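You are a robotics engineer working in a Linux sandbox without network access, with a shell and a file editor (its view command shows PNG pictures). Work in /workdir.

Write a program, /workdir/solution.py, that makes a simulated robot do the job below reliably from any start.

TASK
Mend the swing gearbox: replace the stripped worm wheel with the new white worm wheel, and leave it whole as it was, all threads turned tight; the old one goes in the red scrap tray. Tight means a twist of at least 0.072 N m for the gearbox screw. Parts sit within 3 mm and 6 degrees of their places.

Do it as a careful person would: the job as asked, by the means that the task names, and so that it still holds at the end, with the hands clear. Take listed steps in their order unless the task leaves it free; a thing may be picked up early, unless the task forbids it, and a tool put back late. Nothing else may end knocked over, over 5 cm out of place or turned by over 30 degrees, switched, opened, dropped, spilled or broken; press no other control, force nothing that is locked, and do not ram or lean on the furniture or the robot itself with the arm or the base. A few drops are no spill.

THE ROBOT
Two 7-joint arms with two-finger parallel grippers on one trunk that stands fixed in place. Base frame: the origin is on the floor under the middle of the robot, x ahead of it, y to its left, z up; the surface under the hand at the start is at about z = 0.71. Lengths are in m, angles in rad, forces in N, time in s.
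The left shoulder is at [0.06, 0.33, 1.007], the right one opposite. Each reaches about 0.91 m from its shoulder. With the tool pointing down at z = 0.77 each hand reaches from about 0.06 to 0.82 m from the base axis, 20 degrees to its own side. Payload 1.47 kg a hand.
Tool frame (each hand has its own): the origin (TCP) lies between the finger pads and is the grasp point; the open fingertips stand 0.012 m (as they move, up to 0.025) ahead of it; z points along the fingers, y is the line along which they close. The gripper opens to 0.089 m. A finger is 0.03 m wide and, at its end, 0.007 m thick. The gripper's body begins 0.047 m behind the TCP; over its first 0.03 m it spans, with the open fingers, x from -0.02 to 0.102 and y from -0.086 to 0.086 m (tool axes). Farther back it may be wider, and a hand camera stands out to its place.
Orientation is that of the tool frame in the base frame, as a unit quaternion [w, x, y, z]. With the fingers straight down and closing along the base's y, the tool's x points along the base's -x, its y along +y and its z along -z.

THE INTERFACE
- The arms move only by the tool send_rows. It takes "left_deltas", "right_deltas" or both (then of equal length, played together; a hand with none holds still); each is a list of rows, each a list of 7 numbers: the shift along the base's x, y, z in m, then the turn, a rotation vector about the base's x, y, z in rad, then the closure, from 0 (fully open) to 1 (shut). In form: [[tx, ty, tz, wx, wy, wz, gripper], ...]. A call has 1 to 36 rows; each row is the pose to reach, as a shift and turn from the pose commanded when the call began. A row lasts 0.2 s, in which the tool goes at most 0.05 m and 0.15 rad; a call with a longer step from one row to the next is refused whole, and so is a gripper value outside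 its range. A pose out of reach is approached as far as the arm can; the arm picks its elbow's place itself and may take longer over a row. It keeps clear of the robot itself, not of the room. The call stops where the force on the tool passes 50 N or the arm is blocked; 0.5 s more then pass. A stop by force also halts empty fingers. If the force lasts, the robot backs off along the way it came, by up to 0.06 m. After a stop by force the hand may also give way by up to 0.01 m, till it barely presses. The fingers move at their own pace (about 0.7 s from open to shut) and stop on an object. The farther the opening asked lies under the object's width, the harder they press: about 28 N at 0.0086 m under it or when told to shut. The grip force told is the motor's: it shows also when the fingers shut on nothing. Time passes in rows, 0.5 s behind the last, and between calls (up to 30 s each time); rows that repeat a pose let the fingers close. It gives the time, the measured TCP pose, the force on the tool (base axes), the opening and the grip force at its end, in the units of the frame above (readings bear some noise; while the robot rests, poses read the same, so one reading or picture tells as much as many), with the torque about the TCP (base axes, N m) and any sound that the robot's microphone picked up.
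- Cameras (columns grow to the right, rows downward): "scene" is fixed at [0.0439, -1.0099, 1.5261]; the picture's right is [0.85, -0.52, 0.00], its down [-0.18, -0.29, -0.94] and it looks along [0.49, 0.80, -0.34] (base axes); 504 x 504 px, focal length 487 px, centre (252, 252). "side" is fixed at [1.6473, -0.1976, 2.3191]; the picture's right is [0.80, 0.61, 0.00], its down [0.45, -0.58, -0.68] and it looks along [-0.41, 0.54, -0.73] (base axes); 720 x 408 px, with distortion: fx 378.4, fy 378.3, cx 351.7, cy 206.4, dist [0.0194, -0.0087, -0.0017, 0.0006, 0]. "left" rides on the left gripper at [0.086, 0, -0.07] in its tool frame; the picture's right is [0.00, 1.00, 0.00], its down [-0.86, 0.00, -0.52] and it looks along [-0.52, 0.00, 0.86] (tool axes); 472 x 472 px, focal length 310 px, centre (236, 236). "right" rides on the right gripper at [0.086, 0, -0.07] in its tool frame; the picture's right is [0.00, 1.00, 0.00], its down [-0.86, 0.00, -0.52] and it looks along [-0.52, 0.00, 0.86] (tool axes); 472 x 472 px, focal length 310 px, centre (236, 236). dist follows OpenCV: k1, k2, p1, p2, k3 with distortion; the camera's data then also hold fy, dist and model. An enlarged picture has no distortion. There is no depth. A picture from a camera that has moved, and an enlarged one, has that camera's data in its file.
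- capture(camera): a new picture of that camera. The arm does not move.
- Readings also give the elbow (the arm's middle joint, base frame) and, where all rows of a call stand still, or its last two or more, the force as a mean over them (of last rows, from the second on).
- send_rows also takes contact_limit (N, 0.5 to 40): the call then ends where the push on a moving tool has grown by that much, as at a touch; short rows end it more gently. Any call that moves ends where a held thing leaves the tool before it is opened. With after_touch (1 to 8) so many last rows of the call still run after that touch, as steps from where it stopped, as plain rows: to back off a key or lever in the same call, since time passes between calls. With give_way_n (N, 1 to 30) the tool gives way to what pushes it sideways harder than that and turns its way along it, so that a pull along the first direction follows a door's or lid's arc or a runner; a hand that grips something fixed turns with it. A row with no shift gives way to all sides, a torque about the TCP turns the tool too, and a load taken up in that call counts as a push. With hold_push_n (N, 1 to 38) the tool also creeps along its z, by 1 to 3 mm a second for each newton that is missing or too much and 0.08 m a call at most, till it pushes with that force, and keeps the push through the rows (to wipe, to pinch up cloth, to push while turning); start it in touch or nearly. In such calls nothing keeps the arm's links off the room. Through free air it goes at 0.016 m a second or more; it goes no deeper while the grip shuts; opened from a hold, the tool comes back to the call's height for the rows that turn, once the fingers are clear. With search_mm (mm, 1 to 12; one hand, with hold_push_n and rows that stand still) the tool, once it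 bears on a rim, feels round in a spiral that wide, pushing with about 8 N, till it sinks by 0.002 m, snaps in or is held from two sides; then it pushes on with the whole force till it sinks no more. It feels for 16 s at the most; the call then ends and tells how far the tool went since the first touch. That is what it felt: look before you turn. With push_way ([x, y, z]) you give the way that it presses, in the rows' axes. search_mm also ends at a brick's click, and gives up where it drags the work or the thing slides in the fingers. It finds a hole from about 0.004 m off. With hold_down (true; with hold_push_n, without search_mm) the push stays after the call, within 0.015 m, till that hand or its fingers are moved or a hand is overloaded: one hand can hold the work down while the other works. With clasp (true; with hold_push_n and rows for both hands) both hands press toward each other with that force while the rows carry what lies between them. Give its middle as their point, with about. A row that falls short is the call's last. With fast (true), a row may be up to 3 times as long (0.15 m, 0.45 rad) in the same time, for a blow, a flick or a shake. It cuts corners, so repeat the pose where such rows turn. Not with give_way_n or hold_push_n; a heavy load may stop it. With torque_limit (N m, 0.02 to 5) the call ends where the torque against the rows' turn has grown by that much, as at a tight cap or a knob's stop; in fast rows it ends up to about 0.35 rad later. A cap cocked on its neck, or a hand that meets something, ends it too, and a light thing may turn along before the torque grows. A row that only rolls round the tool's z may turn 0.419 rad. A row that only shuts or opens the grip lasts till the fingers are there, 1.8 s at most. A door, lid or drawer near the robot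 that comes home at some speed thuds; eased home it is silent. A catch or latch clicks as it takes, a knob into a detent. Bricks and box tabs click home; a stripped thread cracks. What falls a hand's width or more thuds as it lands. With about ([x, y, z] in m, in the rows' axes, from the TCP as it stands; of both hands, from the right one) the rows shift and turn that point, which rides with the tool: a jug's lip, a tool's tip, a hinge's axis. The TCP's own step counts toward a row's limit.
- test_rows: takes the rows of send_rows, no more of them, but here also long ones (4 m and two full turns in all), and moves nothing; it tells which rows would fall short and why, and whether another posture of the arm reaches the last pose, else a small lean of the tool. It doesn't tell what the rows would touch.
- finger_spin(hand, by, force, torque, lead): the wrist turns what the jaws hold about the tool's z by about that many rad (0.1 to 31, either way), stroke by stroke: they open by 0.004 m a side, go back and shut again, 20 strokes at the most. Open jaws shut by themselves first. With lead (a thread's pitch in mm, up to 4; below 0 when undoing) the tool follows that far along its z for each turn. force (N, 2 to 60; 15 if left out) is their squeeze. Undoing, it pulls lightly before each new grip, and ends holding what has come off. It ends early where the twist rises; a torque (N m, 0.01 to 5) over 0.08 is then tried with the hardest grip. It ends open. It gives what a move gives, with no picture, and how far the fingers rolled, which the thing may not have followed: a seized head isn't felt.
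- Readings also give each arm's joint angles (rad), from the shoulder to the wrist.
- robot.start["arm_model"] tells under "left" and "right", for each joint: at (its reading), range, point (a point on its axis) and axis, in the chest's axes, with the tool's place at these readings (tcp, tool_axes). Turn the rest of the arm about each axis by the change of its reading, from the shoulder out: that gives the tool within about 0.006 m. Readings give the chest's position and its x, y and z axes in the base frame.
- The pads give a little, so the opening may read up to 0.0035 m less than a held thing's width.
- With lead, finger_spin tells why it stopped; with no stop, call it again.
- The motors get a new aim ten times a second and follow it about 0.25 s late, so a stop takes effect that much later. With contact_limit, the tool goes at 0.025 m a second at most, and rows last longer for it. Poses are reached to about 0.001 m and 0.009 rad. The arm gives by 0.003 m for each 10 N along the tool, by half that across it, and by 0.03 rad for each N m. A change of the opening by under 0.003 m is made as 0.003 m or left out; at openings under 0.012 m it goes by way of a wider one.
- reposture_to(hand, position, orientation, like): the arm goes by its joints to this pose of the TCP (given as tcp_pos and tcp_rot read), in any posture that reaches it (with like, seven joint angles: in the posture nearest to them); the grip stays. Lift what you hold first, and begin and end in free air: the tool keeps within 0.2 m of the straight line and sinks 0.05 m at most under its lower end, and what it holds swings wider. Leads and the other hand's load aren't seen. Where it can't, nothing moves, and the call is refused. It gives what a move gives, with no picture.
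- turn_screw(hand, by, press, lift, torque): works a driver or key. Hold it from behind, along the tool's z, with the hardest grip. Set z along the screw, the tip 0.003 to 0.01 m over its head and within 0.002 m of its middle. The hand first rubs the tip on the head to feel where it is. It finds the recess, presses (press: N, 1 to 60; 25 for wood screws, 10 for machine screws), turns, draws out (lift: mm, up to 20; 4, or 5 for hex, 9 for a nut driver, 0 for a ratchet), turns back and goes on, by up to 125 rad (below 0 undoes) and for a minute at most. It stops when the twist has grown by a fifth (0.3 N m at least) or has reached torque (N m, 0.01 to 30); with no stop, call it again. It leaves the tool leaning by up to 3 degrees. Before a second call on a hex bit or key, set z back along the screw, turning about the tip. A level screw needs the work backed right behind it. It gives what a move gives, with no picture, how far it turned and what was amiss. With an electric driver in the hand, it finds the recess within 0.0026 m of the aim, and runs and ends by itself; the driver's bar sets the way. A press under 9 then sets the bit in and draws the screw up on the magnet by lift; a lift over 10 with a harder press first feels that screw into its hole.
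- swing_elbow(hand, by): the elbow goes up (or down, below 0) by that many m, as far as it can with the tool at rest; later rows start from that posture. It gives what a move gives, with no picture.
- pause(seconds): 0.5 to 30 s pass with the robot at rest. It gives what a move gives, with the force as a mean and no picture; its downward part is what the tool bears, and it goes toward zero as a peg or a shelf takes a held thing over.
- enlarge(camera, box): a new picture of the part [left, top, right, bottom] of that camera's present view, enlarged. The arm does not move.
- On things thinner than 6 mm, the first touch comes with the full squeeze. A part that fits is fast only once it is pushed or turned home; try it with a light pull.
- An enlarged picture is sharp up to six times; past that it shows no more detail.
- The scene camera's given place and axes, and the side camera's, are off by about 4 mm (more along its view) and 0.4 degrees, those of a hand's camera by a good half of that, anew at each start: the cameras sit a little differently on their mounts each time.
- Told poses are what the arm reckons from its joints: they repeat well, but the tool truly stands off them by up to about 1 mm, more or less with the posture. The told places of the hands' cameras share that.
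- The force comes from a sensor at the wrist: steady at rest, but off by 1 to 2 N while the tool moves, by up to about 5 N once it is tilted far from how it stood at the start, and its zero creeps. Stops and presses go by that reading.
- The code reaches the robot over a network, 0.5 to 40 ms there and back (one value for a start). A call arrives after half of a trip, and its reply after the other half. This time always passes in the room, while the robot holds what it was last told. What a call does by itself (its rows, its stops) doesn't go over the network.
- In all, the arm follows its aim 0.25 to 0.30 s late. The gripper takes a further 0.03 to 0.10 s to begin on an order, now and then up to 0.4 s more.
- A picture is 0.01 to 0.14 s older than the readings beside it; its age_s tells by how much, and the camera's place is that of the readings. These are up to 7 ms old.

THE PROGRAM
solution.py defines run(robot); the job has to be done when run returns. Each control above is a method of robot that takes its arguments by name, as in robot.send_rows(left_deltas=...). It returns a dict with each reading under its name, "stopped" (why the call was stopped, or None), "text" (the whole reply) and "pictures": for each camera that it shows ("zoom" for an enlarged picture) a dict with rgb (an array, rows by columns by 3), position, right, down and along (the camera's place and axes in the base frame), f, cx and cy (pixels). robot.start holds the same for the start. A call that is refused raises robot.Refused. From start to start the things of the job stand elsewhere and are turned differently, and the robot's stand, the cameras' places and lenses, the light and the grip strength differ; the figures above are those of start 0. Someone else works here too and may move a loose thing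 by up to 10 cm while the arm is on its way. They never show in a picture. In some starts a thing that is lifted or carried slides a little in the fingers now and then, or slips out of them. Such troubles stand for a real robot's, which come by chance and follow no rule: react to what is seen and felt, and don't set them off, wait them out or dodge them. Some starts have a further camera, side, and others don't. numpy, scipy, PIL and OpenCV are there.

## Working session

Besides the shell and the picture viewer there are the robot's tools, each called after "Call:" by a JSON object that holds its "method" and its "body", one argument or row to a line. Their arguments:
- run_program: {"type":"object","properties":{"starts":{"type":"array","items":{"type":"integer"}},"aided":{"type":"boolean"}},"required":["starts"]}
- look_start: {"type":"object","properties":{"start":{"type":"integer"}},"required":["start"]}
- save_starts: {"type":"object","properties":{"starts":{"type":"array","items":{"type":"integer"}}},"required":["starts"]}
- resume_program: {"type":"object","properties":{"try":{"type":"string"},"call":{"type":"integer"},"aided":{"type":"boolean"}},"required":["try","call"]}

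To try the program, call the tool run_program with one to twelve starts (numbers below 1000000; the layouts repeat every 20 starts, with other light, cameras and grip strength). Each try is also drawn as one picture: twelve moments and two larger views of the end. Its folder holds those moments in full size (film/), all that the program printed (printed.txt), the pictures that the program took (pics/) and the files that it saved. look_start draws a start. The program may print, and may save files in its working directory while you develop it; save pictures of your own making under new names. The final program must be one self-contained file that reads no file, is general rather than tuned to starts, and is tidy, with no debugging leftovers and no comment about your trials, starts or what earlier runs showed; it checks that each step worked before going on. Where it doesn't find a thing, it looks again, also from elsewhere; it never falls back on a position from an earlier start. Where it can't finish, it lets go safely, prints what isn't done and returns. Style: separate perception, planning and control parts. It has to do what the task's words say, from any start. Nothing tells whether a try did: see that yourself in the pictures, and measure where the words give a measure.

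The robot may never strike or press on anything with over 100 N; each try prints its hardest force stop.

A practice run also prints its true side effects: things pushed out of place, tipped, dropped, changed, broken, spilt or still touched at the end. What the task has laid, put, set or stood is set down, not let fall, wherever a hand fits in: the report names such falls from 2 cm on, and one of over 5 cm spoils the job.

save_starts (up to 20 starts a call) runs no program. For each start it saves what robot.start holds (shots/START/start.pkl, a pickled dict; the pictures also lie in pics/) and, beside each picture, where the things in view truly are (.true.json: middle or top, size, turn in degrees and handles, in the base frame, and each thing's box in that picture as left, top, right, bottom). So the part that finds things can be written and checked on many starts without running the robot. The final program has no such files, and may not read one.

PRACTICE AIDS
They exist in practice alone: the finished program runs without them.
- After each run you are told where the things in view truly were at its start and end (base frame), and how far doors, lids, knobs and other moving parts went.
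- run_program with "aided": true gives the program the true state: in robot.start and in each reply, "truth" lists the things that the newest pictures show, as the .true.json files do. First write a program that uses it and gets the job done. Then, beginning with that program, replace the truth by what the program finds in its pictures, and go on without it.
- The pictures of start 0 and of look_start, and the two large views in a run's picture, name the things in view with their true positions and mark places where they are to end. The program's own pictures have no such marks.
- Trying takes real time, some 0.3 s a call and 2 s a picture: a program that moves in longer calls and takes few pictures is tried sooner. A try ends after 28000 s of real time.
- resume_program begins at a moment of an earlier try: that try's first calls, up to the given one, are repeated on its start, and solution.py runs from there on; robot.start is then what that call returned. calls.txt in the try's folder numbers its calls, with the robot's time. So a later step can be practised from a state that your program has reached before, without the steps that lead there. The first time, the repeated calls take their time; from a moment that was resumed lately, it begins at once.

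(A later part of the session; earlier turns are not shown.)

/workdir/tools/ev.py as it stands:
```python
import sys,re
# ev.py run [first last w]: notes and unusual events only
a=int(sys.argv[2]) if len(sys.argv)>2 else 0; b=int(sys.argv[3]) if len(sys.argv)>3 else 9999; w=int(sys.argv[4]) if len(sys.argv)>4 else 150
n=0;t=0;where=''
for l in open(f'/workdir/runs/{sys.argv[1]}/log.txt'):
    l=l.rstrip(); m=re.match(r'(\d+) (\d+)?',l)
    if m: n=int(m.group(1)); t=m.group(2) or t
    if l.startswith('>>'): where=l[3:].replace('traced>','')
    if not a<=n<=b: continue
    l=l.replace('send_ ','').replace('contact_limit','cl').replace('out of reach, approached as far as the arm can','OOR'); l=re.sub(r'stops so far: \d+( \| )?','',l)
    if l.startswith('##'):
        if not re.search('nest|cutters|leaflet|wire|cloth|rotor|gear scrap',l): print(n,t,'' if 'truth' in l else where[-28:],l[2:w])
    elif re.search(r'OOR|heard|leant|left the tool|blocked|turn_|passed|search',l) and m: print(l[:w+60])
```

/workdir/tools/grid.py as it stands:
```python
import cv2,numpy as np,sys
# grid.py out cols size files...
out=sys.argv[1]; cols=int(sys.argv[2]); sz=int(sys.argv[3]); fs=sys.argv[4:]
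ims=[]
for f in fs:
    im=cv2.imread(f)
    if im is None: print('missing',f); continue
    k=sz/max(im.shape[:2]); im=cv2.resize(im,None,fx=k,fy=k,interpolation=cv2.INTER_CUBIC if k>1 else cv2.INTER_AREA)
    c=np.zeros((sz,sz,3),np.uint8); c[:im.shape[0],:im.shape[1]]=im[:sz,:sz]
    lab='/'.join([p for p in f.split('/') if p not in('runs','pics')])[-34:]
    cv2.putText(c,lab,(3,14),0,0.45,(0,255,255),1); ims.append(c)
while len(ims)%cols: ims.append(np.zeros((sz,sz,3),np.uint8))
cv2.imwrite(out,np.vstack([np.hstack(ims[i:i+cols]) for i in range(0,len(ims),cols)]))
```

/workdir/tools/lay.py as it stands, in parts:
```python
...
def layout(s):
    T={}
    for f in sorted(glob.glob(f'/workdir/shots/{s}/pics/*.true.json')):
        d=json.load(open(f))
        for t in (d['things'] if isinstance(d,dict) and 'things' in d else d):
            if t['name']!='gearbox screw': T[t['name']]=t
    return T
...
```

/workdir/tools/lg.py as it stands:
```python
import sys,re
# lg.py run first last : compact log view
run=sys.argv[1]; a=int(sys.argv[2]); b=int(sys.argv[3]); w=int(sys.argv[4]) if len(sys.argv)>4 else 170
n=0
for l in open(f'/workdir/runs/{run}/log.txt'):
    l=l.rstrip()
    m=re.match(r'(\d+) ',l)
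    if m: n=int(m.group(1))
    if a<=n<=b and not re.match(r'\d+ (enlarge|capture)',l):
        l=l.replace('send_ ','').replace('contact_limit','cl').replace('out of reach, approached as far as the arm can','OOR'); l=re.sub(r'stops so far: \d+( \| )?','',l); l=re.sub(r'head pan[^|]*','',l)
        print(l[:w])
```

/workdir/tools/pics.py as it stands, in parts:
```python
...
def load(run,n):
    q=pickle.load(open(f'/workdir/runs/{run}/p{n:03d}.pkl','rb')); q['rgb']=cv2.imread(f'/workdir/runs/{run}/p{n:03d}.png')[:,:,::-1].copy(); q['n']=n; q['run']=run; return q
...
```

```bash
cd /workdir && for s in 101 103 105; do grep -h '## feel_head' runs/021_start$s/log.txt | cut -c1-20 | tr '\n' ' '; python tools/ev.py 021_start$s 60 200 | grep -E 'truth screws|OOR' | tail -2; done; python tools/lg.py 021_start103 108 115 150 | grep -v '^ '; for s in 100 102 104 112; do n=$(grep -n 'take_off>touch\[cover' runs/021_start$s/log.txt | head -1 | cut -d: -f1); sed -n "$((n+1))p" runs/021_start$s/log.txt | cut -c1-130; grep -h '## feel_head' runs/021_start$s/log.txt | cut -c1-20 | tr '\n' ' '; echo; done;  python tools/lg.py 021_start103 44 62 150
```

```text
## feel_head 0.00419 ## feel_head 0.00409 ## feel_head 0.00409 102 238   truth screws [0.632, -0.035, 0.778] 0 [0.633, 0.025, 0.778] 0 [0.695, -0.035, 0.773] 0
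123 319   truth screws [0.632, -0.035, 0.778] 0 [0.633, 0.025, 0.778] 0 [0.694, -0.036, 0.778] 0
## feel_head 0.00479 ## feel_head 0.00459 ## feel_head 0.00479 87 223   truth screws [0.43, -0.122, 0.778] 0 [0.437, -0.181, 0.778] 0 [0.498, -0.174, 0.773] 0
108 304   truth screws [0.429, -0.122, 0.778] 0 [0.436, -0.181, 0.778] 0 [0.497, -0.175, 0.778] 0
## feel_head 0.00409 ## feel_head 0.00439 ## feel_head 0.00429 88 224   truth screws [0.5, -0.026, 0.778] 0 [0.506, 0.033, 0.778] 0 [0.562, -0.032, 0.773] 0
109 307   truth screws [0.499, -0.026, 0.778] 0 [0.505, 0.034, 0.778] 0 [0.561, -0.032, 0.778] 0
## truth screws [0.429, -0.122, 0.778] 0 [0.436, -0.181, 0.778] 0 [0.497, -0.175, 0.778] 0
## find_pattern Pattern(centre=([ 0.4634, -0.1476]), axis=np.float64(1.6773086564863087), places=([[ 0.4294, -0.1214], [ 0.4359, -0.1804], [ 0.4971, -
>> traced>take_off>grasp[cover]
109 306 r 0.464 -0.1469 0.8411 F 0.9 0.0 -0.1 Tz 0.0 o 0.0428 J -0.4 0.8 -0.96 n=3
>> traced>take_off>grasp>touch[cover]
110 308 r 0.4629 -0.1473 0.8117 F 0.4 -0.1 0.2 Tz 0.01 o 0.0428 J -0.5 0.7 -0.89 n=1 cl=4
>> traced>take_off>grasp>grip>stay[cover]
111 310 r 0.4628 -0.1473 0.8118 F 0.1 -0.2 0.3 Tz 0.0 o 0.0269 J -0.5 0.7 -0.89 n=3
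>> traced>take_off>grasp>check_hold[cover]
## find_part [(([ 0.4626, -0.1477,0.804 ]), 0.7117973566055298)]
## check_hold 0.00040249223594996747
>> traced>take_off>touch[cover]
113 311 r 0.4624 -0.1476 0.8172 F 0.0 -0.2 -0.4 Tz 0.0 o 0.0269 J -0.5 0.7 -0.91 n=1 cl=7 stopped in row 1 (right hand): touch
## FAILED Traceback (most recent call last):
<run_path>.Unfinished: the cover does not come off

>> traced
## truth black gearbox cover [0.462, -0.148, 0.794] -84.0 1
## mount [ 0.0014  0.0013  0.0003 -0.0012  0.0008  0.0002]
113 312 send_ r 0.495 -0.1511 0.8259 F 0.3 -0.3 -0.2 Tz 0.0 o 0.0267 J -1.0 1.1 -0.5 n=1 contact_limit=7 
## feel_head 0.00439 ## feel_head 0.00429 ## feel_head 0.00429 ## feel_head -0.0005 ## feel_head -0.0005 ## feel_head 0.00300 ## feel_head -0.0005 
115 317 send_ r 0.5244 -0.0399 0.826 F -0.1 -0.3 -0.6 Tz 0.0 o 0.0269 J 1.1 1.3 -1.62 n=1 contact_limit=7 
## feel_head 0.00419 ## feel_head 0.00429 ## feel_head 0.00429 ## feel_head -0.0002 ## feel_head -0.0003 ## feel_head 0.00179 ## feel_head 0.00179 ## feel_head 0.00019 
114 314 send_ r 0.4607 -0.1019 0.8261 F -0.4 0.2 -0.1 Tz 0.0 o 0.0268 J 0.2 0.7 -1.08 n=1 contact_limit=7 
## feel_head 0.00400 ## feel_head 0.00429 ## feel_head 0.00449 ## feel_head -0.0005 ## feel_head -0.0006 ## feel_head -0.0003 
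117 318 send_ r 0.6086 -0.1041 0.8259 F -1.3 -0.1 -1.0 Tz 0.01 o 0.0267 J 1.2 1.4 -1.74 n=1 contact_limit=7 
## feel_head 0.00529 ## feel_head 0.00500 ## feel_head 0.00539 ## feel_head 0.00059 ## feel_head 0.00029 ## feel_head 0.00059 
44 64 r 0.4706 -0.1952 0.9155 F 0.4 -0.1 0.1 Tz 0.0 o 0.0371 J -0.1 0.9 -1.28 n=14
>> traced>undo_screws>inspect
## truth brass clutch collar [0.464, -0.148, 0.795] -83.0 0
## find_pattern Pattern(centre=([ 0.4644, -0.1478]), axis=np.float64(1.685914324884907), places=([[ 0.4301, -0.1216], [ 0.4371, -0.1811], [ 0.4986, -0
>> traced>undo_screws>spin>travel
46 68 r 0.4304 -0.1218 0.8207 F 0.2 0.2 -0.1 Tz 0.0 o 0.016 J 0.1 0.7 2.15 n=14
>> traced>undo_screws>spin>touch
47 70 r 0.43 -0.1215 0.8018 F 0.7 0.1 1.3 Tz 0.01 o 0.0163 J 0.2 0.6 2.11 n=1 cl=3 stopped in row 1 (right hand): touch
>> traced>undo_screws>spin
48 70 r 0.43 -0.1216 0.8019 F 0.5 0.1 0.4 Tz 0.01 o 0.016 J 0.2 0.6 2.11 n=1
49 74 r 0.4297 -0.1214 0.8024 F 0.8 -0.2 -0.1 Tz 0.0 o 0.0088 J 0.0 0.6 -2.29 n=14
50 80 r 0.4301 -0.1216 0.8033 F 0.7 -0.2 -0.2 Tz 0.0 o 0.0088 J 0.0 0.6 -2.28 n=24
51 86 r 0.4304 -0.1217 0.803 F 0.6 0.2 0.2 Tz 0.0 o 0.0088 J 0.0 0.6 -2.27 n=24
52 92 r 0.4299 -0.1216 0.8031 F 0.1 -0.6 0.4 Tz 0.0 o 0.0088 J 0.0 0.6 -2.29 n=24
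53 99 r 0.4295 -0.1215 0.8031 F -2.0 1.7 0.5 Tz 0.0 o 0.0092 J 0.0 0.6 -2.28 n=24
54 105 r 0.4297 -0.1216 0.8029 F 0.5 -0.4 0.0 Tz 0.0 o 0.0088 J 0.0 0.6 -2.28 n=24
55 111 r 0.4303 -0.1216 0.8031 F 0.0 -0.1 0.2 Tz 0.0 o 0.0092 J 0.0 0.6 -2.26 n=24
56 117 r 0.4304 -0.1217 0.8027 F 0.0 -0.2 0.2 Tz -0.01 o 0.0088 J 0.0 0.6 -2.28 n=24
57 122 r 0.4305 -0.1216 0.8034 F 0.0 -0.1 0.1 Tz 0.0 o 0.0088 J 0.0 0.6 -2.29 n=24
58 129 r 0.4301 -0.1214 0.8029 F 0.3 -0.2 0.3 Tz 0.0 o 0.0088 J 0.0 0.6 -2.27 n=24
59 135 r 0.4302 -0.1214 0.803 F 0.3 0.0 0.1 Tz -0.01 o 0.0088 J 0.0 0.6 -2.28 n=24
>> traced>undo_screws>spin>grip>stay
60 136 r 0.4302 -0.1214 0.8031 F 0.4 0.1 0.2 Tz 0.0 o 0.0156 J 0.0 0.6 -2.28 n=3
>> traced>undo_screws>feel_head>rise
61 137 r 0.4302 -0.1215 0.8215 F 0.3 -0.1 0.2 Tz -0.01 o 0.0156 J 0.0 0.7 -2.27 n=1
>> traced>undo_screws>feel_head>grip>stay
62 138 r 0.43 -0.1216 0.8213 F 0.2 0.0 0.2 Tz 0.0 o 0.0 J 0.0 0.7 -2.27 n=3
>> traced>undo_screws>feel_head>touch
```

```bash
cd /workdir && tail -5 runs/021_start103/calls.txt | cut -c1-150; grep -n "def take_off" -A22 src/job0.py | head -40; cat > solution.py <<'EOF'
import numpy as np
def run(robot):
    def show(d): print(d['time_s'],d['right_tcp_pos'],d['right_ft_force'],d['right_torque'],d['right_opening'],d['stopped'],[l for l in d['text'].split('\n') if 'heard' in l])
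    for k in range(12):
        show(robot.send_rows(right_deltas=[[0,0,0.001,0,0,0,1]]))
    d=robot.capture(camera='right')
    print([(t['name'],t['centre'],t.get('tilt')) for t in d['truth'] if 'screw' in t['name'] or 'cover' in t['name'] or 'motor' in t['name']])
EOF
```

```text
111 309.5 s send_rows
112 309.5 s enlarge
113 310.7 s send_rows
114 310.7 s capture
115 310.7 s capture
```

Call:
{"method": "resume_program", "body": {
  "try": "021_start103",
  "call": 112,
  "aided": true
}}

```text
start 103: the program ran to its end; ended at 319 s after 13 calls; force stops 0; side effects: gear cover is still touched; picture: runs/022_start103/film.png
truly, at the start (base frame, m): pedestal fan motor middle [0.458, -0.098, 0.766], turned -83.0 degrees; white worm wheel middle [0.616, -0.312, 0.736], turned 158.0 degrees; black gearbox cover middle [0.464, -0.148, 0.788], turned -83.0 degrees; gearbox screw middle [0.43, -0.122, 0.773], turned -83.0 degrees; gearbox screw middle [0.437, -0.181, 0.773], turned -83.0 degrees; gearbox screw middle [0.499, -0.174, 0.773], turned -83.0 degrees; cream pull knob middle [0.464, -0.148, 0.823], turned -83.0 degrees; gear scrap top [0.612, 0.05, 0.714], turned -91.0 degrees; blue screwdriver middle [0.564, -0.341, 0.733], turned -90.0 degrees; gear board middle [0.612, -0.342, 0.721], turned -90.0 degrees; red scrap tray middle [0.612, 0.05, 0.722], turned -91.0 degrees
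truly, at the end (base frame, m): pedestal fan motor middle [0.458, -0.098, 0.766], turned -84.0 degrees; white worm wheel middle [0.616, -0.312, 0.736], turned 158.0 degrees; brass clutch collar middle [0.463, -0.148, 0.795], turned -84.0 degrees; black gearbox cover middle [0.463, -0.148, 0.8], turned -84.0 degrees; gearbox screw middle [0.429, -0.121, 0.785], turned -133.0 degrees; gearbox screw middle [0.436, -0.181, 0.785], turned -131.0 degrees; cream pull knob middle [0.343, -0.206, 0.723], turned -83.0 degrees; gear scrap top [0.612, 0.05, 0.714], turned -91.0 degrees; blue screwdriver middle [0.564, -0.341, 0.733], turned -90.0 degrees; red scrap tray middle [0.612, 0.05, 0.722], turned -91.0 degrees; gear board middle [0.612, -0.342, 0.721], turned -90.0 degrees; gearbox leaflet middle [0.806, -0.098, 0.844], turned -90.0 degrees; wire spool middle [0.45, 0.794, 0.785], turned -90.0 degrees
310.3 [0.4629, -0.1474, 0.8127] [0.2, -0.2, -0.2] [0.01, 0.04, 0.0] 0.0269 None []
311.0 [0.4628, -0.1474, 0.8137] [0.3, -0.1, -0.4] [0.0, 0.05, 0.0] 0.0269 None []
311.8 [0.4629, -0.1474, 0.8145] [0.3, -0.3, -0.3] [0.04, 0.05, 0.0] 0.0269 None []
312.5 [0.4629, -0.1475, 0.8155] [0.2, -0.2, -0.4] [0.02, 0.03, 0.0] 0.0269 None []
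313.3 [0.4628, -0.1474, 0.8164] [0.2, -0.2, -0.5] [0.03, 0.04, 0.0] 0.0269 None []
314.1 [0.4627, -0.1475, 0.8166] [0.5, 0.0, -2.1] [0.05, 0.09, 0.02] 0.0269 None []
314.8 [0.4635, -0.1469, 0.819] [-0.7, -1.3, 0.0] [0.02, 0.04, 0.0] 0.0269 None []
315.6 [0.4626, -0.1475, 0.8199] [0.3, -0.2, -0.5] [0.02, 0.05, -0.01] 0.0269 None []
316.3 [0.4634, -0.1469, 0.8205] [0.3, -0.6, -0.4] [0.06, 0.07, 0.0] 0.0269 None []
317.1 [0.4636, -0.1471, 0.8214] [0.2, -0.5, -0.6] [0.04, 0.05, 0.0] 0.0269 None []
317.8 [0.4634, -0.1469, 0.8223] [0.1, -0.3, -0.4] [0.04, 0.03, 0.0] 0.0269 None []
318.6 [0.4634, -0.147, 0.8234] [0.2, -0.1, -0.4] [0.01, 0.05, 0.0] 0.0269 None []
[('pedestal fan motor', [0.458, -0.098, 0.766], 0), ('black gearbox cover', [0.463, -0.148, 0.8], 0), ('gearbox screw', [0.429, -0.121, 0.785], 0), ('gearbox screw', [0.436, -0.181, 0.785], 0), ('blue screwdriver', [0.564, -0.341, 0.733], 0)]
```

```bash
cd /workdir && python tools/ev.py 021_start111 165 215 170; python tools/lg.py 021_start111 199 211 150 | grep -v '^[#> ]';  python tools/ev.py 021_start110 180 215 170; python tools/lg.py 021_start110 186 200 150 | grep -v '^[#> ]'
```

```text
166 374 locate>sight[stripped wheel]  find_part [(([0.3273, 0.095 , 0.746 ]), 1.2505589723587036)]
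166 374 locate>sight[stripped wheel]  crossing [0.3280.0950.7447]
170 378   truth stripped worm wheel [0.33, 0.095, 0.728] -135.0 0
170 378 p>check_hold[stripped wheel]  find_part [(([0.3275, 0.0982, 0.7448]), 0.8249322175979614)]
170 378 p>check_hold[stripped wheel]  check_hold 0.002968636050444709
172 379   truth stripped worm wheel [0.33, 0.095, 0.753] -135.0 0
172 379 p>check_hold[stripped wheel]  find_part [(([0.3273, 0.0983, 0.7701]), 0.8297144174575806)]
172 379 p>check_hold[stripped wheel]  check_hold 0.003143564855383156
174 381   truth stripped worm wheel [0.473, 0.11, 1.003] -124.0 0
174 381 _tray>search[stripped wheel]  find_tray [0.5107 0.1097]
176 384   truth stripped worm wheel [0.514, 0.11, 0.758] -121.0 0
176 384 n>check_hold[stripped wheel]  find_part [(([0.5099, 0.1124, 0.775 ]), 0.9507203698158264)]
176 384 n>check_hold[stripped wheel]  check_hold 0.00321993788759969
180 389   truth stripped worm wheel [0.513, 0.11, 0.732] -121.0 0
180 389 eel>set_down[stripped wheel]  find_part [(([0.5089, 0.1122, 0.75]), 1.0827064514160156)]
186 398 p>locate>search[white wheel]  find_part [(([ 0.5827, -0.3635,0.754 ]), 1.370908260345459), (([ 0.3956, -0.1725,0.754 ]), 0.9887918829917908), (([ 0.3985, -0.1572,0.754 ]), 0.5581002831459045), (([ 
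187 398 earch>recognise[white wheel]  find_part [(([ 0.5829, -0.3628,0.754 ]), 1.3493506908416748)]
189 401 up>locate>sight[white wheel]  find_part [(([ 0.5833, -0.3619,0.754 ]), 1.3164153099060059)]
191 402 up>locate>sight[white wheel]  find_part [(([ 0.5836, -0.3617,0.754 ]), 1.3490397930145264)]
191 402 up>locate>sight[white wheel]  crossing [ 0.5833 -0.36180.7544]
195 406   truth white worm wheel [0.581, -0.363, 0.737] -98.0 12
195 406 rasp>check_hold[white wheel]  find_part [(([ 0.5843, -0.3604,0.7547]), 0.7213386297225952)]
195 406 rasp>check_hold[white wheel]  check_hold 0.0014058449416631822
197 407   truth white worm wheel [0.581, -0.363, 0.762] -98.0 12
197 407 k_up>check_hold[white wheel]  find_part [(([ 0.5835, -0.3613,0.7794]), 0.7281555533409119)]
197 407 k_up>check_hold[white wheel]  check_hold 0.0009000000000000341
199 412   truth white worm wheel [0.364, -0.171, 0.888] 89.0 12
199 412 put_on>inspect[white wheel]  find_pattern Pattern(centre=([ 0.3967, -0.1396]), axis=np.float64(0.7692575152054695), places=([[ 0.3967, -0.0965], [ 0.3535, -0.1382], [ 0.3967, -0.1827]]), scores=([
201 413   truth white worm wheel [0.398, -0.138, 0.86] 89.0 12
201 413 t_on>check_hold[white wheel]  find_part [(([ 0.3965, -0.1399,0.8766]), 0.37371528148651123)]
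201 413 t_on>check_hold[white wheel]  check_hold None
205 429 r 0.4071 -0.1445 0.8625 F 2.5 -1.0 6.9 Tz -0.02 o 0.0144 J -0.6 0.9 0.15 n=11 hold_push_n=10 search_mm=3 the right tool went since the first touch: [0.0097, -0.0049, -0.0052]
207 436 r 0.4119 -0.148 0.839 F 0.8 -0.3 0.4 Tz -0.02 o 0.0144 J -0.6 0.8 0.12 n=11 hold_push_n=10 search_mm=3 the right tool went since the first touch: [0.0042, -0.0038, -0.0226] | stopped in row 11 (right hand): it sank and bea
209 443 r 0.419 -0.1432 0.8126 F 1.4 -0.4 0.7 Tz -0.02 o 0.0144 J -0.6 0.7 0.14 n=11 hold_push_n=10 search_mm=3 the right tool went since the first touch: [0.0055, 0.0035, -0.0252] | stopped in row 11 (right hand): it sank and bea
211 461 r 0.4182 -0.1417 0.8123 F -2.9 -0.5 9.6 Tz -0.04 o 0.0144 J -0.5 0.7 0.07 n=11 hold_push_n=10 search_mm=3 the right tool went since the first touch: [-0.0013, 0.0008, -0.0003]
211 461 put_on>stay[white wheel]  FAILED Traceback (most recent call last):
212 461   truth white worm wheel [0.418, -0.14, 0.786] 92.0 1
213 461 traced  mount [ 0.0017  0.002  -0.0023 -0.0014  0.0013  0.0005]
200 413 r 0.3964 -0.1398 0.8864 F 0.0 -0.2 -0.2 Tz -0.02 o 0.0144 J -0.5 1.0 0.17 n=2
202 414 r 0.3974 -0.1397 0.8732 F 0.3 -0.3 0.0 Tz -0.01 o 0.0144 J -0.6 0.9 0.17 n=1
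203 415 r 0.3976 -0.14 0.8678 F 0.1 -0.8 1.4 Tz -0.02 o 0.0144 J -0.6 0.9 0.17 n=2 cl=4 stopped in row 1 (right hand): touch
204 416 r 0.3975 -0.14 0.8678 F -0.4 -0.9 1.2 Tz -0.02 o 0.0144 J -0.6 0.9 0.17 n=2 cl=4 stopped in row 1 (right hand): touch
205 429 r 0.4071 -0.1445 0.8625 F 2.5 -1.0 6.9 Tz -0.02 o 0.0144 J -0.6 0.9 0.15 n=11 hold_push_n=10 search_mm=3 the right tool went since the first t
206 430 r 0.407 -0.1444 0.862 F 0.0 -0.1 0.2 Tz -0.02 o 0.0144 J -0.6 0.9 0.14 n=2 cl=4 stopped in row 1 (right hand): touch
207 436 r 0.4119 -0.148 0.839 F 0.8 -0.3 0.4 Tz -0.02 o 0.0144 J -0.6 0.8 0.12 n=11 hold_push_n=10 search_mm=3 the right tool went since the first tou
208 437 r 0.412 -0.1479 0.839 F 0.5 -0.4 1.0 Tz -0.02 o 0.0144 J -0.6 0.8 0.12 n=2 cl=4 stopped in row 1 (right hand): touch
209 443 r 0.419 -0.1432 0.8126 F 1.4 -0.4 0.7 Tz -0.02 o 0.0144 J -0.6 0.7 0.14 n=11 hold_push_n=10 search_mm=3 the right tool went since the first to
210 444 r 0.419 -0.1432 0.8126 F 0.4 -0.7 1.0 Tz -0.03 o 0.0144 J -0.6 0.7 0.14 n=1 cl=4 stopped in row 1 (right hand): touch
211 461 r 0.4182 -0.1417 0.8123 F -2.9 -0.5 9.6 Tz -0.04 o 0.0144 J -0.5 0.7 0.07 n=11 hold_push_n=10 search_mm=3 the right tool went since the first 
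<run_path>.Unfinished: the white wheel does not go down to its seat

181 394 up>locate>sight[white wheel]  find_part [(([ 0.5192, -0.2645,0.754 ]), 1.664121150970459)]
183 396 up>locate>sight[white wheel]  find_part [(([ 0.519 , -0.2647,0.754 ]), 1.8238856792449951)]
183 396 up>locate>sight[white wheel]  crossing [ 0.5189 -0.26460.7545]
187 400 rasp>check_hold[white wheel]  find_part [(([ 0.519 , -0.2647,0.7543]), 1.3899977207183838)]
187 400 rasp>check_hold[white wheel]  check_hold 0.0010182337649086654
189 401   truth white worm wheel [0.52, -0.266, 0.761] 132.0 0
189 401 k_up>check_hold[white wheel]  find_part [(([ 0.5185, -0.2652,0.7794]), 1.3666603565216064)]
189 401 k_up>check_hold[white wheel]  check_hold 0.00040249223594996747
191 404   truth white worm wheel [0.468, -0.106, 0.887] 72.0 1
191 404 put_on>inspect[white wheel]  find_pattern Pattern(centre=([ 0.4691, -0.0563]), axis=np.float64(1.5277969381747418), places=([[ 0.4393, -0.025 ], [ 0.4368, -0.085 ], [ 0.4988, -0.0877]]), scores=([
193 405   truth white worm wheel [0.469, -0.057, 0.859] 72.0 0
193 405 t_on>check_hold[white wheel]  find_part [(([ 0.4683, -0.0553,0.8776]), 0.6458171606063843)]
193 405 t_on>check_hold[white wheel]  check_hold 0.0007199999999999984
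199 413 put_on>touch[white wheel]  FAILED Traceback (most recent call last):
200 413   truth white worm wheel [0.47, -0.057, 0.798] 72.0 1
201 413 traced  mount [ 0.0028  0.0005  0.0013 -0.0004  0.0021  0.0008]
186 400 r 0.5183 -0.264 0.7641 F 0.4 0.1 0.2 Tz 0.01 o 0.0144 J 0.3 0.6 -2.63 n=3
188 401 r 0.5184 -0.2649 0.7892 F 0.2 0.1 0.1 Tz 0.0 o 0.0144 J 0.2 0.6 -2.6 n=3
190 404 r 0.4675 -0.1043 0.9152 F 0.3 -0.1 -0.1 Tz 0.0 o 0.0144 J 0.0 1.0 -1.03 n=12
192 405 r 0.469 -0.0553 0.8874 F 0.7 0.4 0.6 Tz 0.0 o 0.0144 J 0.0 0.9 -0.97 n=2
194 406 r 0.4694 -0.0567 0.8729 F 0.4 0.4 0.1 Tz 0.01 o 0.0144 J 0.1 0.9 -0.99 n=1
195 408 r 0.4691 -0.0556 0.8631 F 0.6 0.4 -0.1 Tz 0.0 o 0.0144 J 0.1 0.8 -0.99 n=2 cl=4 stopped in row 1 (right hand): touch
196 409 r 0.469 -0.0555 0.8531 F 1.2 1.0 -0.5 Tz -0.01 o 0.0144 J 0.1 0.8 -0.99 n=2 cl=4 stopped in row 1 (right hand): touch
197 410 r 0.4691 -0.0554 0.8414 F 3.1 3.2 -1.0 Tz 0.0 o 0.0144 J 0.1 0.8 -1.0 n=2 cl=4 stopped in row 1 (right hand): touch
198 412 r 0.4692 -0.0551 0.8308 F 0.7 1.3 0.2 Tz -0.01 o 0.0144 J 0.1 0.7 -1.0 n=2 cl=4 stopped in row 1 (right hand): touch
199 413 r 0.4692 -0.0553 0.8261 F 1.2 1.3 0.5 Tz 0.0 o 0.0144 J 0.1 0.7 -1.01 n=1 cl=4 stopped in row 1 (right hand): touch
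<run_path>.Unfinished: the white wheel does not go down to its seat
```

```bash
cd /workdir && cat tools/lay.py | head -20; python - <<'EOF'
import sys; sys.path.insert(0,'tools')
import json,glob
for s in range(20):
    for f in glob.glob(f'shots/{s}/pics/*true.json'):
        t=[t for t in json.load(open(f)) if t['name']=='white worm wheel'] if isinstance(json.load(open(f)),list) else None
        if t: print(s,{k:v for k,v in t[0].items() if k in('centre','yaw','tilt','size')}); break
EOF
grep -m2 "truth white" runs/021_start111/log.txt; python tools/grid.py tmp/g.png 3 470 runs/021_start111/p{187,189,191,195,197,201}.png
```

```text
import json,glob,numpy as np
def layout(s):
    T={}
    for f in sorted(glob.glob(f'/workdir/shots/{s}/pics/*.true.json')):
        d=json.load(open(f))
        for t in (d['things'] if isinstance(d,dict) and 'things' in d else d):
            if t['name']!='gearbox screw': T[t['name']]=t
    return T
if __name__=='__main__':
  for s in range(20):
    T=layout(s); g=np.array(T['black gearbox cover']['centre'][:2])
    print(s,g,T['pedestal fan motor']['yaw'],'L %.3f R %.3f'%(np.linalg.norm(g-[.06,.33]),np.linalg.norm(g-[.06,-.33])),'board',T['gear board']['centre'][:2],'tray',T['red scrap tray']['centre'][:2],'wheel',T['white worm wheel']['centre'][:2])
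## truth white worm wheel [0.582, -0.362, 0.737] -90.0 7
## truth white worm wheel [0.581, -0.363, 0.737] -98.0 12
```

View /workdir/tmp/g.png

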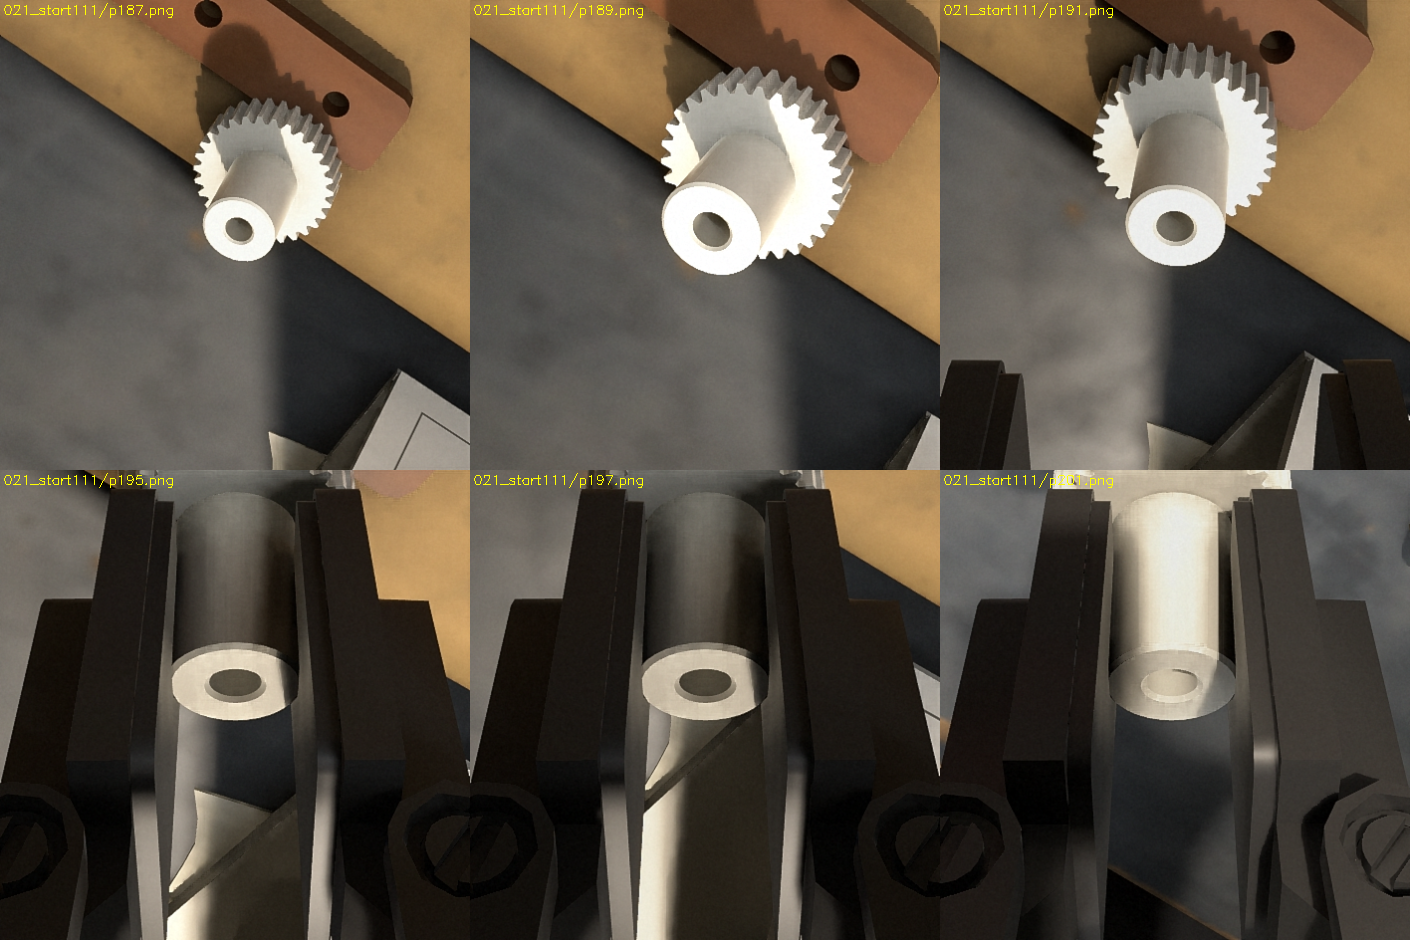

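```bash
cd /workdir && python - <<'EOF'
import sys; sys.path.insert(0,'tools')
from lay import *
for s in range(20):
    T=layout(s); w=T['white worm wheel']; b=T['gear board']; print(s,w['centre'],w.get('tilt'),np.round(np.array(w['centre'][:2])-b['centre'][:2],3),b['yaw'],b.get('size') if s==0 else '',w.get('size') if s==0 else '')
EOF
```

```text
0 [0.536, -0.286, 0.736] 0 [0.021 0.054] -90.0 [0.225, 0.16, 0.022] [0.029, 0.029, 0.036]
1 [0.717, -0.14, 0.736] 0 [0.057 0.046] -88.0  
2 [0.673, -0.203, 0.736] 0 [0.058 0.037] -90.0  
3 [0.616, -0.312, 0.736] 0 [0.004 0.03 ] -90.0  
4 [0.53, -0.282, 0.736] 0 [0.015 0.008] -90.0  
5 [0.61, -0.142, 0.736] 0 [0.001 0.063] -92.0  
6 [0.524, -0.291, 0.736] 0 [ 0.009 -0.001] -90.0  
7 [0.616, -0.232, 0.736] 0 [0.001 0.008] -90.0  
8 [0.529, -0.261, 0.736] 0 [0.017 0.035] -89.0  
9 [0.569, -0.257, 0.736] 0 [0.004 0.033] -90.0  
10 [0.52, -0.265, 0.736] 0 [ 0.005 -0.025] -90.0  
11 [0.582, -0.362, 0.737] 7 [ 0.067 -0.022] -90.0  
12 [0.667, -0.273, 0.736] 0 [0.057 0.022] -90.0  
13 [0.572, -0.187, 0.737] 9 [0.057 0.003] -90.0  
14 [0.574, -0.318, 0.736] 0 [0.059 0.022] -90.0  
15 [0.62, -0.164, 0.736] 0 [0.055 0.076] -90.0  
16 [0.661, -0.153, 0.736] 0 [0.046 0.087] -90.0  
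17 [0.595, -0.282, 0.736] 2 [0.03  0.008] -90.0  
18 [0.587, -0.253, 0.736] 0 [ 0.077 -0.009] -88.0  
19 [0.579, -0.221, 0.736] 0 [0.064 0.019] -90.0  
```

```bash
cd /workdir && python tools/ev.py 021_start106 235 310 190 | grep -v find_part; python tools/lg.py 021_start106 290 305 170 | grep -v '^[#> ]'; grep -n "passed its limit" runs/021_start104/log.txt | cut -c1-150
```

```text
235 462 r 0.4986 -0.1109 0.8115 F -0.1 1.7 5.3 Tz -0.07 o 0.0266 J 0.2 0.7 -1.25 n=11 hold_push_n=10 search_mm=3 the right tool went since the first touch: [-0.0025, -0.003, -0.0018]
236 462   truth black gearbox cover [0.499, -0.11, 0.788] -92.0 0
236 462 put_on>check_hold[cover]  check_hold None
240 467   truth screws [0.466, -0.138, 0.778] 0 [0.467, -0.08, 0.777] 29 [0.528, -0.141, 0.778] 0
240 467 rews>inspect[stripped wheel]  find_pattern Pattern(centre=([ 0.4988, -0.1092]), axis=np.float64(1.5305586951003187), places=([[ 0.4677, -0.0766], [ 0.4667, -0.1379], [ 0.5285, -0.1404]]), scores=([0.3168, 1.2471, 1.21
245 479 r 0.4681 -0.0766 0.809 F 1.3 0.4 1.7 Tz 0.0 o 0.0 J 0.2 0.7 -1.44 n=24 stopped in row 16 (right hand): the held thing left the tool; the commanded pose is now the measured one
258 532 el_head>rise[stripped wheel]  feel_head 0.0026999999999999247
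267 572 r 0.4687 -0.0762 0.8049 F 0.7 0.4 0.6 Tz -0.01 o 0.0 J 0.3 0.7 -1.41 n=24 stopped in row 16 (right hand): the held thing left the tool; the commanded pose is now the measured one
272 578 el_head>rise[stripped wheel]  feel_head -9.999999999998899e-05
274 580   truth pedestal fan motor [0.5, -0.059, 0.766] -93.0 0
274 580   truth white worm wheel [0.498, -0.109, 0.772] -49.0 0
274 580   truth brass clutch collar [0.498, -0.109, 0.795] -92.0 0
274 580   truth screws [0.465, -0.138, 0.778] 0 [0.468, -0.078, 0.773] 0 [0.527, -0.141, 0.778] 0
274 580 rews>inspect[stripped wheel]  find_pattern Pattern(centre=([ 0.4983, -0.1093]), axis=np.float64(1.5197231062172047), places=([[ 0.4691, -0.0777], [ 0.4656, -0.1379], [ 0.5278, -0.1407]]), scores=([1.1394, 1.3035, 1.12
286 638 r 0.4663 -0.1396 0.8049 F 0.2 0.3 0.5 Tz -0.01 o 0.0 J 0.5 0.7 0.35 n=24 stopped in row 21 (right hand): the held thing left the tool; the commanded pose is now the measured one
292 650 el_head>rise[stripped wheel]  feel_head -9.999999999998899e-05
294 653   truth screws [0.465, -0.138, 0.773] 0 [0.468, -0.078, 0.773] 0 [0.527, -0.141, 0.778] 0
294 653 rews>inspect[stripped wheel]  find_pattern Pattern(centre=([ 0.4975, -0.11]), axis=np.float64(1.5123549882856373), places=([[ 0.4678, -0.0783], [ 0.4651, -0.1375], [ 0.5271, -0.1423]]), scores=([1.1781, 1.1447, 1.0867
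305 706 r 0.5278 -0.1442 0.8055 F 0.7 1.1 0.5 Tz -0.01 o 0.0 J 0.8 0.9 -1.38 n=24 , the hardest at 50 N | stopped in row 18 (right hand): the force on the tool passed its limit at 50 N (the readings are from after the stop); the commanded pose is now
305 706 _screws>spin[stripped wheel]  FAILED Traceback (most recent call last):
306 706   truth screws [0.464, -0.139, 0.773] 0 [0.467, -0.079, 0.773] 0 [0.526, -0.142, 0.774] 0
307 706 traced  mount [ 0.0004  0.0008  0.003  -0.0013  0.0003  0.0001]
290 648 r 0.4654 -0.1377 0.8212 F 0.3 0.4 -0.4 Tz -0.01 o 0.0 J 0.8 0.9 1.68 n=3
291 649 r 0.4653 -0.1378 0.805 F 0.3 0.3 0.8 Tz -0.01 o 0.0 J 0.8 0.9 1.66 n=1 cl=2 stopped in row 1 (right hand): touch
292 650 r 0.465 -0.1385 0.8206 F 0.1 0.1 -0.5 Tz -0.02 o 0.0 J 0.8 0.9 1.68 n=1
293 653 r 0.4968 -0.157 0.9147 F 0.4 0.5 -0.2 Tz -0.02 o 0.0 J 0.2 1.0 -1.32 n=13
295 656 r 0.5268 -0.1426 0.8211 F 0.5 0.6 -0.1 Tz -0.01 o 0.0158 J 0.5 0.8 -2.6 n=8
296 658 r 0.5275 -0.1422 0.8018 F 0.3 0.2 0.5 Tz -0.01 o 0.0158 J 0.5 0.8 -2.62 n=1 cl=3 stopped in row 1 (right hand): touch
297 658 r 0.5275 -0.1422 0.803 F 0.3 0.4 -0.3 Tz -0.02 o 0.0158 J 0.5 0.8 -2.62 n=1
298 662 r 0.5267 -0.1405 0.8022 F -0.4 3.5 -0.2 Tz -0.02 o 0.0094 J 1.2 1.2 1.52 n=14
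299 668 r 0.5267 -0.1402 0.8018 F -0.6 3.0 -0.5 Tz -0.02 o 0.0086 J 1.2 1.2 1.52 n=24
300 674 r 0.5272 -0.1392 0.8037 F 0.3 7.2 1.2 Tz -0.02 o 0.0086 J 1.2 1.2 1.51 n=24
301 681 r 0.5272 -0.1394 0.8036 F 0.4 7.1 0.4 Tz -0.02 o 0.0086 J 1.2 1.2 1.51 n=24
302 687 r 0.5271 -0.1395 0.8037 F 0.3 7.1 0.7 Tz -0.01 o 0.0086 J 1.2 1.2 1.51 n=24
303 694 r 0.5269 -0.1398 0.8029 F -1.0 5.9 -0.5 Tz -0.02 o 0.0086 J 1.2 1.2 1.52 n=24
304 701 r 0.5269 -0.1397 0.8034 F 1.0 7.0 -0.4 Tz -0.03 o 0.0086 J 1.2 1.2 1.5 n=24
305 706 r 0.5278 -0.1442 0.8055 F 0.7 1.1 0.5 Tz -0.01 o 0.0 J 0.8 0.9 -1.38 n=24 , the hardest at 50 N | stopped in row 18 (right hand): the force on the tool passed its
<run_path>.Unfinished: the right arm stopped in row 18 (right hand): the force on the tool passed its limit at 50 N (the readings are from after the stop); the commanded 

298:134 335 send_ r 0.3775 -0.2066 0.7353 F -0.3 0.2 0.3 Tz 0.02 o 0.0188 J 0.5 0.3 -1.45 n=1 contact_limit=3 stops so far: 1, the hardest at 50 N | s
```

```bash
cd /workdir && python tools/ev.py 021_start102 232 345 190 | grep -v find_part;  python tools/ev.py 021_start100 232 320 190 | grep -v find_part
```

```text
232 456   truth black gearbox cover [0.524, -0.039, 0.857] -93.0 0
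232 456 put_on>check_hold[cover]  check_hold 0.0011384199576605877
235 460   truth black gearbox cover [0.525, -0.04, 0.79] -93.0 1
235 460 put_on>check_hold[cover]  check_hold 0.0005399999999999849
239 464   truth screws [0.493, -0.069, 0.778] 0 [0.495, -0.009, 0.778] 0 [0.554, -0.072, 0.778] 0
239 464 rews>inspect[stripped wheel]  find_pattern Pattern(centre=([ 0.5246, -0.04]), axis=np.float64(1.5306665951769383), places=([[ 0.4949, -0.0089], [ 0.4926, -0.0687], [ 0.5541, -0.0712]]), scores=([1.0717, 1.0756, 1.0648
250 519 r 0.4961 -0.0083 0.8047 F 0.2 -0.2 1.2 Tz 0.0 o 0.0 J 0.7 0.9 1.59 n=24 stopped in row 24 (right hand): the held thing left the tool; the commanded pose is now the measured one
251 524 r 0.495 -0.009 0.8049 F 0.2 -0.7 1.6 Tz -0.01 o 0.0 J 0.2 0.8 -1.55 n=24 stopped in row 16 (right hand): the held thing left the tool; the commanded pose is now the measured one
252 528 r 0.4948 -0.0093 0.8049 F 0.1 -0.9 1.4 Tz 0.01 o 0.0 J 0.3 0.8 -1.04 n=16 stopped in row 10 (right hand): the held thing left the tool; the commanded pose is now the measured one
257 534 el_head>rise[stripped wheel]  feel_head -0.000200000000000089
259 536   truth screws [0.492, -0.069, 0.778] 0 [0.495, -0.009, 0.773] 0 [0.554, -0.072, 0.778] 0
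259 536 rews>inspect[stripped wheel]  find_pattern Pattern(centre=([ 0.5247, -0.0403]), axis=np.float64(1.5208462766890996), places=([[ 0.4953, -0.0085], [ 0.4921, -0.069 ], [ 0.5543, -0.0718]]), scores=([1.0009, 1.077 , 1.07
270 588 r 0.4923 -0.0677 0.805 F 0.5 -0.7 1.0 Tz 0.01 o 0.0 J 0.7 0.9 1.75 n=24 stopped in row 24 (right hand): the held thing left the tool; the commanded pose is now the measured one
272 600 r 0.4929 -0.0691 0.8049 F 0.7 -0.6 2.0 Tz 0.01 o 0.0 J 0.2 0.7 -1.57 n=24 stopped in row 16 (right hand): the held thing left the tool; the commanded pose is now the measured one
277 606 el_head>rise[stripped wheel]  feel_head -0.000300000000000078
279 608   truth pedestal fan motor [0.526, 0.01, 0.766] -93.0 0
279 608   truth screws [0.491, -0.069, 0.773] 0 [0.494, -0.009, 0.773] 0 [0.553, -0.071, 0.778] 0
279 608 rews>inspect[stripped wheel]  find_pattern Pattern(centre=([ 0.5242, -0.0402]), axis=np.float64(1.512209898248383), places=([[ 0.4945, -0.0085], [ 0.4917, -0.0678], [ 0.5537, -0.0725]]), scores=([0.9923, 1.0995, 1.120
287 640 r 0.5547 -0.0747 0.8071 F 0.6 -0.7 1.4 Tz 0.02 o 0.0 J 0.4 0.8 -1.15 n=24 stopped in row 18 (right hand): the held thing left the tool; the commanded pose is now the measured one
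289 651 r 0.5546 -0.0728 0.8071 F 0.0 -0.4 1.3 Tz 0.01 o 0.0 J 0.4 0.8 -1.44 n=24 stopped in row 16 (right hand): the held thing left the tool; the commanded pose is now the measured one
290 654 r 0.5549 -0.0728 0.8071 F 0.4 -0.4 1.9 Tz 0.0 o 0.0 J 0.4 0.8 -1.16 n=16 stopped in row 9 (right hand): the held thing left the tool; the commanded pose is now the measured one
291 658 r 0.5545 -0.0728 0.8071 F 0.3 -0.5 1.4 Tz 0.01 o 0.0 J 0.4 0.8 -1.15 n=17 stopped in row 10 (right hand): the held thing left the tool; the commanded pose is now the measured one
292 662 r 0.5546 -0.0729 0.8071 F 0.5 -0.2 1.8 Tz 0.01 o 0.0 J 0.4 0.8 -0.96 n=17 stopped in row 10 (right hand): the held thing left the tool; the commanded pose is now the measured one
297 668 el_head>rise[stripped wheel]  feel_head 0.0017999999999999128
301 675 r 0.5544 -0.0715 0.8069 F -0.8 -0.2 2.2 Tz 0.0 o 0.0 J 0.3 0.8 -1.67 n=14 stopped in row 6 (right hand): the held thing left the tool; the commanded pose is now the measured one
303 684 r 0.555 -0.0732 0.807 F 0.7 0.0 1.4 Tz 0.0 o 0.0 J 0.4 0.8 -1.04 n=24 stopped in row 17 (right hand): the held thing left the tool; the commanded pose is now the measured one
304 687 r 0.5546 -0.0727 0.807 F 0.4 0.6 1.3 Tz 0.01 o 0.0 J 0.3 0.8 -1.5 n=17 stopped in row 10 (right hand): the held thing left the tool; the commanded pose is now the measured one
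309 693 el_head>rise[stripped wheel]  feel_head 0.0017999999999999128
313 701 r 0.554 -0.0736 0.8068 F 1.1 -0.2 0.6 Tz 0.01 o 0.0 J 0.4 0.8 -0.85 n=14 stopped in row 8 (right hand): the held thing left the tool; the commanded pose is now the measured one
316 716 r 0.5544 -0.0732 0.8053 F -0.4 -0.7 2.3 Tz 0.01 o 0.0 J 0.3 0.8 -1.13 n=24 stopped in row 17 (right hand): the held thing left the tool; the commanded pose is now the measured one
321 722 el_head>rise[stripped wheel]  feel_head 0.00019999999999997797
323 724   truth screws [0.491, -0.069, 0.773] 0 [0.494, -0.009, 0.773] 0 [0.553, -0.072, 0.774] 0
323 724 rews>inspect[stripped wheel]  find_pattern Pattern(centre=([ 0.5234, -0.0406]), axis=np.float64(1.5135207445024417), places=([[ 0.494 , -0.0087], [ 0.4907, -0.0687], [ 0.5527, -0.0725]]), scores=([1.0554, 1.1154, 1.03
325 727 sight_driver[stripped wheel]  find_driver Driver(butt=([ 0.5674, -0.1344]), direction=-1.5765774828690051)
329 734 sight_driver[stripped wheel]  find_driver Driver(butt=([ 0.5673, -0.1351]), direction=-1.5770700066573047)
334 741   truth blue screwdriver [0.566, -0.239, 0.773] -90.0 0
337 748   truth blue screwdriver [0.4, -0.085, 0.986] -87.0 86
233 448   truth black gearbox cover [0.495, -0.151, 0.789] -91.0 0
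233 448   truth screws [0.464, -0.182, 0.778] 0 [0.464, -0.122, 0.778] 0 [0.525, -0.183, 0.778] 24
233 448 put_on>check_hold[cover]  check_hold 0.0006489992295835359
237 452   truth screws [0.464, -0.182, 0.778] 0 [0.464, -0.122, 0.778] 0 [0.525, -0.183, 0.778] 23
237 452 rews>inspect[stripped wheel]  find_pattern Pattern(centre=([ 0.4945, -0.1529]), axis=np.float64(1.541172834909634), places=([[ 0.4637, -0.1216], [ 0.4637, -0.1816], [ 0.5242, -0.1851]]), scores=([1.0792, 1.1746, 0.867
249 510 r 0.4654 -0.1221 0.8046 F 0.7 -0.3 1.0 Tz 0.0 o 0.0 J 0.0 0.6 1.75 n=24 stopped in row 23 (right hand): the held thing left the tool; the commanded pose is now the measured one
255 522 el_head>rise[stripped wheel]  feel_head -0.000500000000000056
257 526   truth screws [0.463, -0.122, 0.773] 0 [0.464, -0.182, 0.778] 0 [0.525, -0.183, 0.778] 23
257 526 rews>inspect[stripped wheel]  find_pattern Pattern(centre=([ 0.4945, -0.1536]), axis=np.float64(1.5339470184713844), places=([[ 0.4638, -0.1217], [ 0.463 , -0.1824], [ 0.5245, -0.1862]]), scores=([1.1174, 1.1613, 0.85
270 587 r 0.4626 -0.1824 0.8048 F 0.2 -0.3 1.3 Tz -0.01 o 0.0 J 0.0 0.6 -1.4 n=24 stopped in row 16 (right hand): the held thing left the tool; the commanded pose is now the measured one
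275 593 el_head>rise[stripped wheel]  feel_head -0.000500000000000056
277 594   truth screws [0.463, -0.182, 0.773] 0 [0.463, -0.122, 0.773] 0 [0.524, -0.184, 0.778] 23
277 594 rews>inspect[stripped wheel]  find_pattern Pattern(centre=([ 0.4942, -0.1521]), axis=np.float64(1.570797919224056), places=([[ 0.4632, -0.1223], [ 0.4632, -0.1818], [ 0.5247, -0.1818]]), scores=([1.0973, 1.1179, 0.275
281 601 r 0.5248 -0.1813 0.8101 F 0.7 -0.4 0.5 Tz 0.0 o 0.0 J 0.1 0.7 -1.28 n=14 stopped in row 6 (right hand): the held thing left the tool; the commanded pose is now the measured one
282 605 r 0.5252 -0.1821 0.8093 F 0.9 -0.2 1.2 Tz 0.0 o 0.0 J 0.2 0.7 -0.3 n=16 stopped in row 11 (right hand): the held thing left the tool; the commanded pose is now the measured one
283 610 r 0.5249 -0.1811 0.809 F 1.0 -0.2 1.2 Tz 0.0 o 0.0 J 0.1 0.7 -0.29 n=19 stopped in row 14 (right hand): the held thing left the tool; the commanded pose is now the measured one
295 657 el_head>rise[stripped wheel]  feel_head 0.0030000000000000027
309 703 el_head>rise[stripped wheel]  feel_head -0.000500000000000056
311 706   truth screws [0.463, -0.182, 0.773] 0 [0.463, -0.122, 0.773] 0 [0.525, -0.182, 0.773] 0
311 706 rews>inspect[stripped wheel]  find_pattern Pattern(centre=([ 0.4939, -0.1525]), axis=np.float64(1.5687539421259549), places=([[ 0.463 , -0.1223], [ 0.4627, -0.1826], [ 0.525 , -0.1826]]), scores=([1.141 , 1.1542, 1.07
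313 710 sight_driver[stripped wheel]  find_driver Driver(butt=([ 0.4675, -0.235 ]), direction=-1.577609734758946)
317 717 sight_driver[stripped wheel]  find_driver Driver(butt=([ 0.4673, -0.235 ]), direction=-1.5796154816384784)
```

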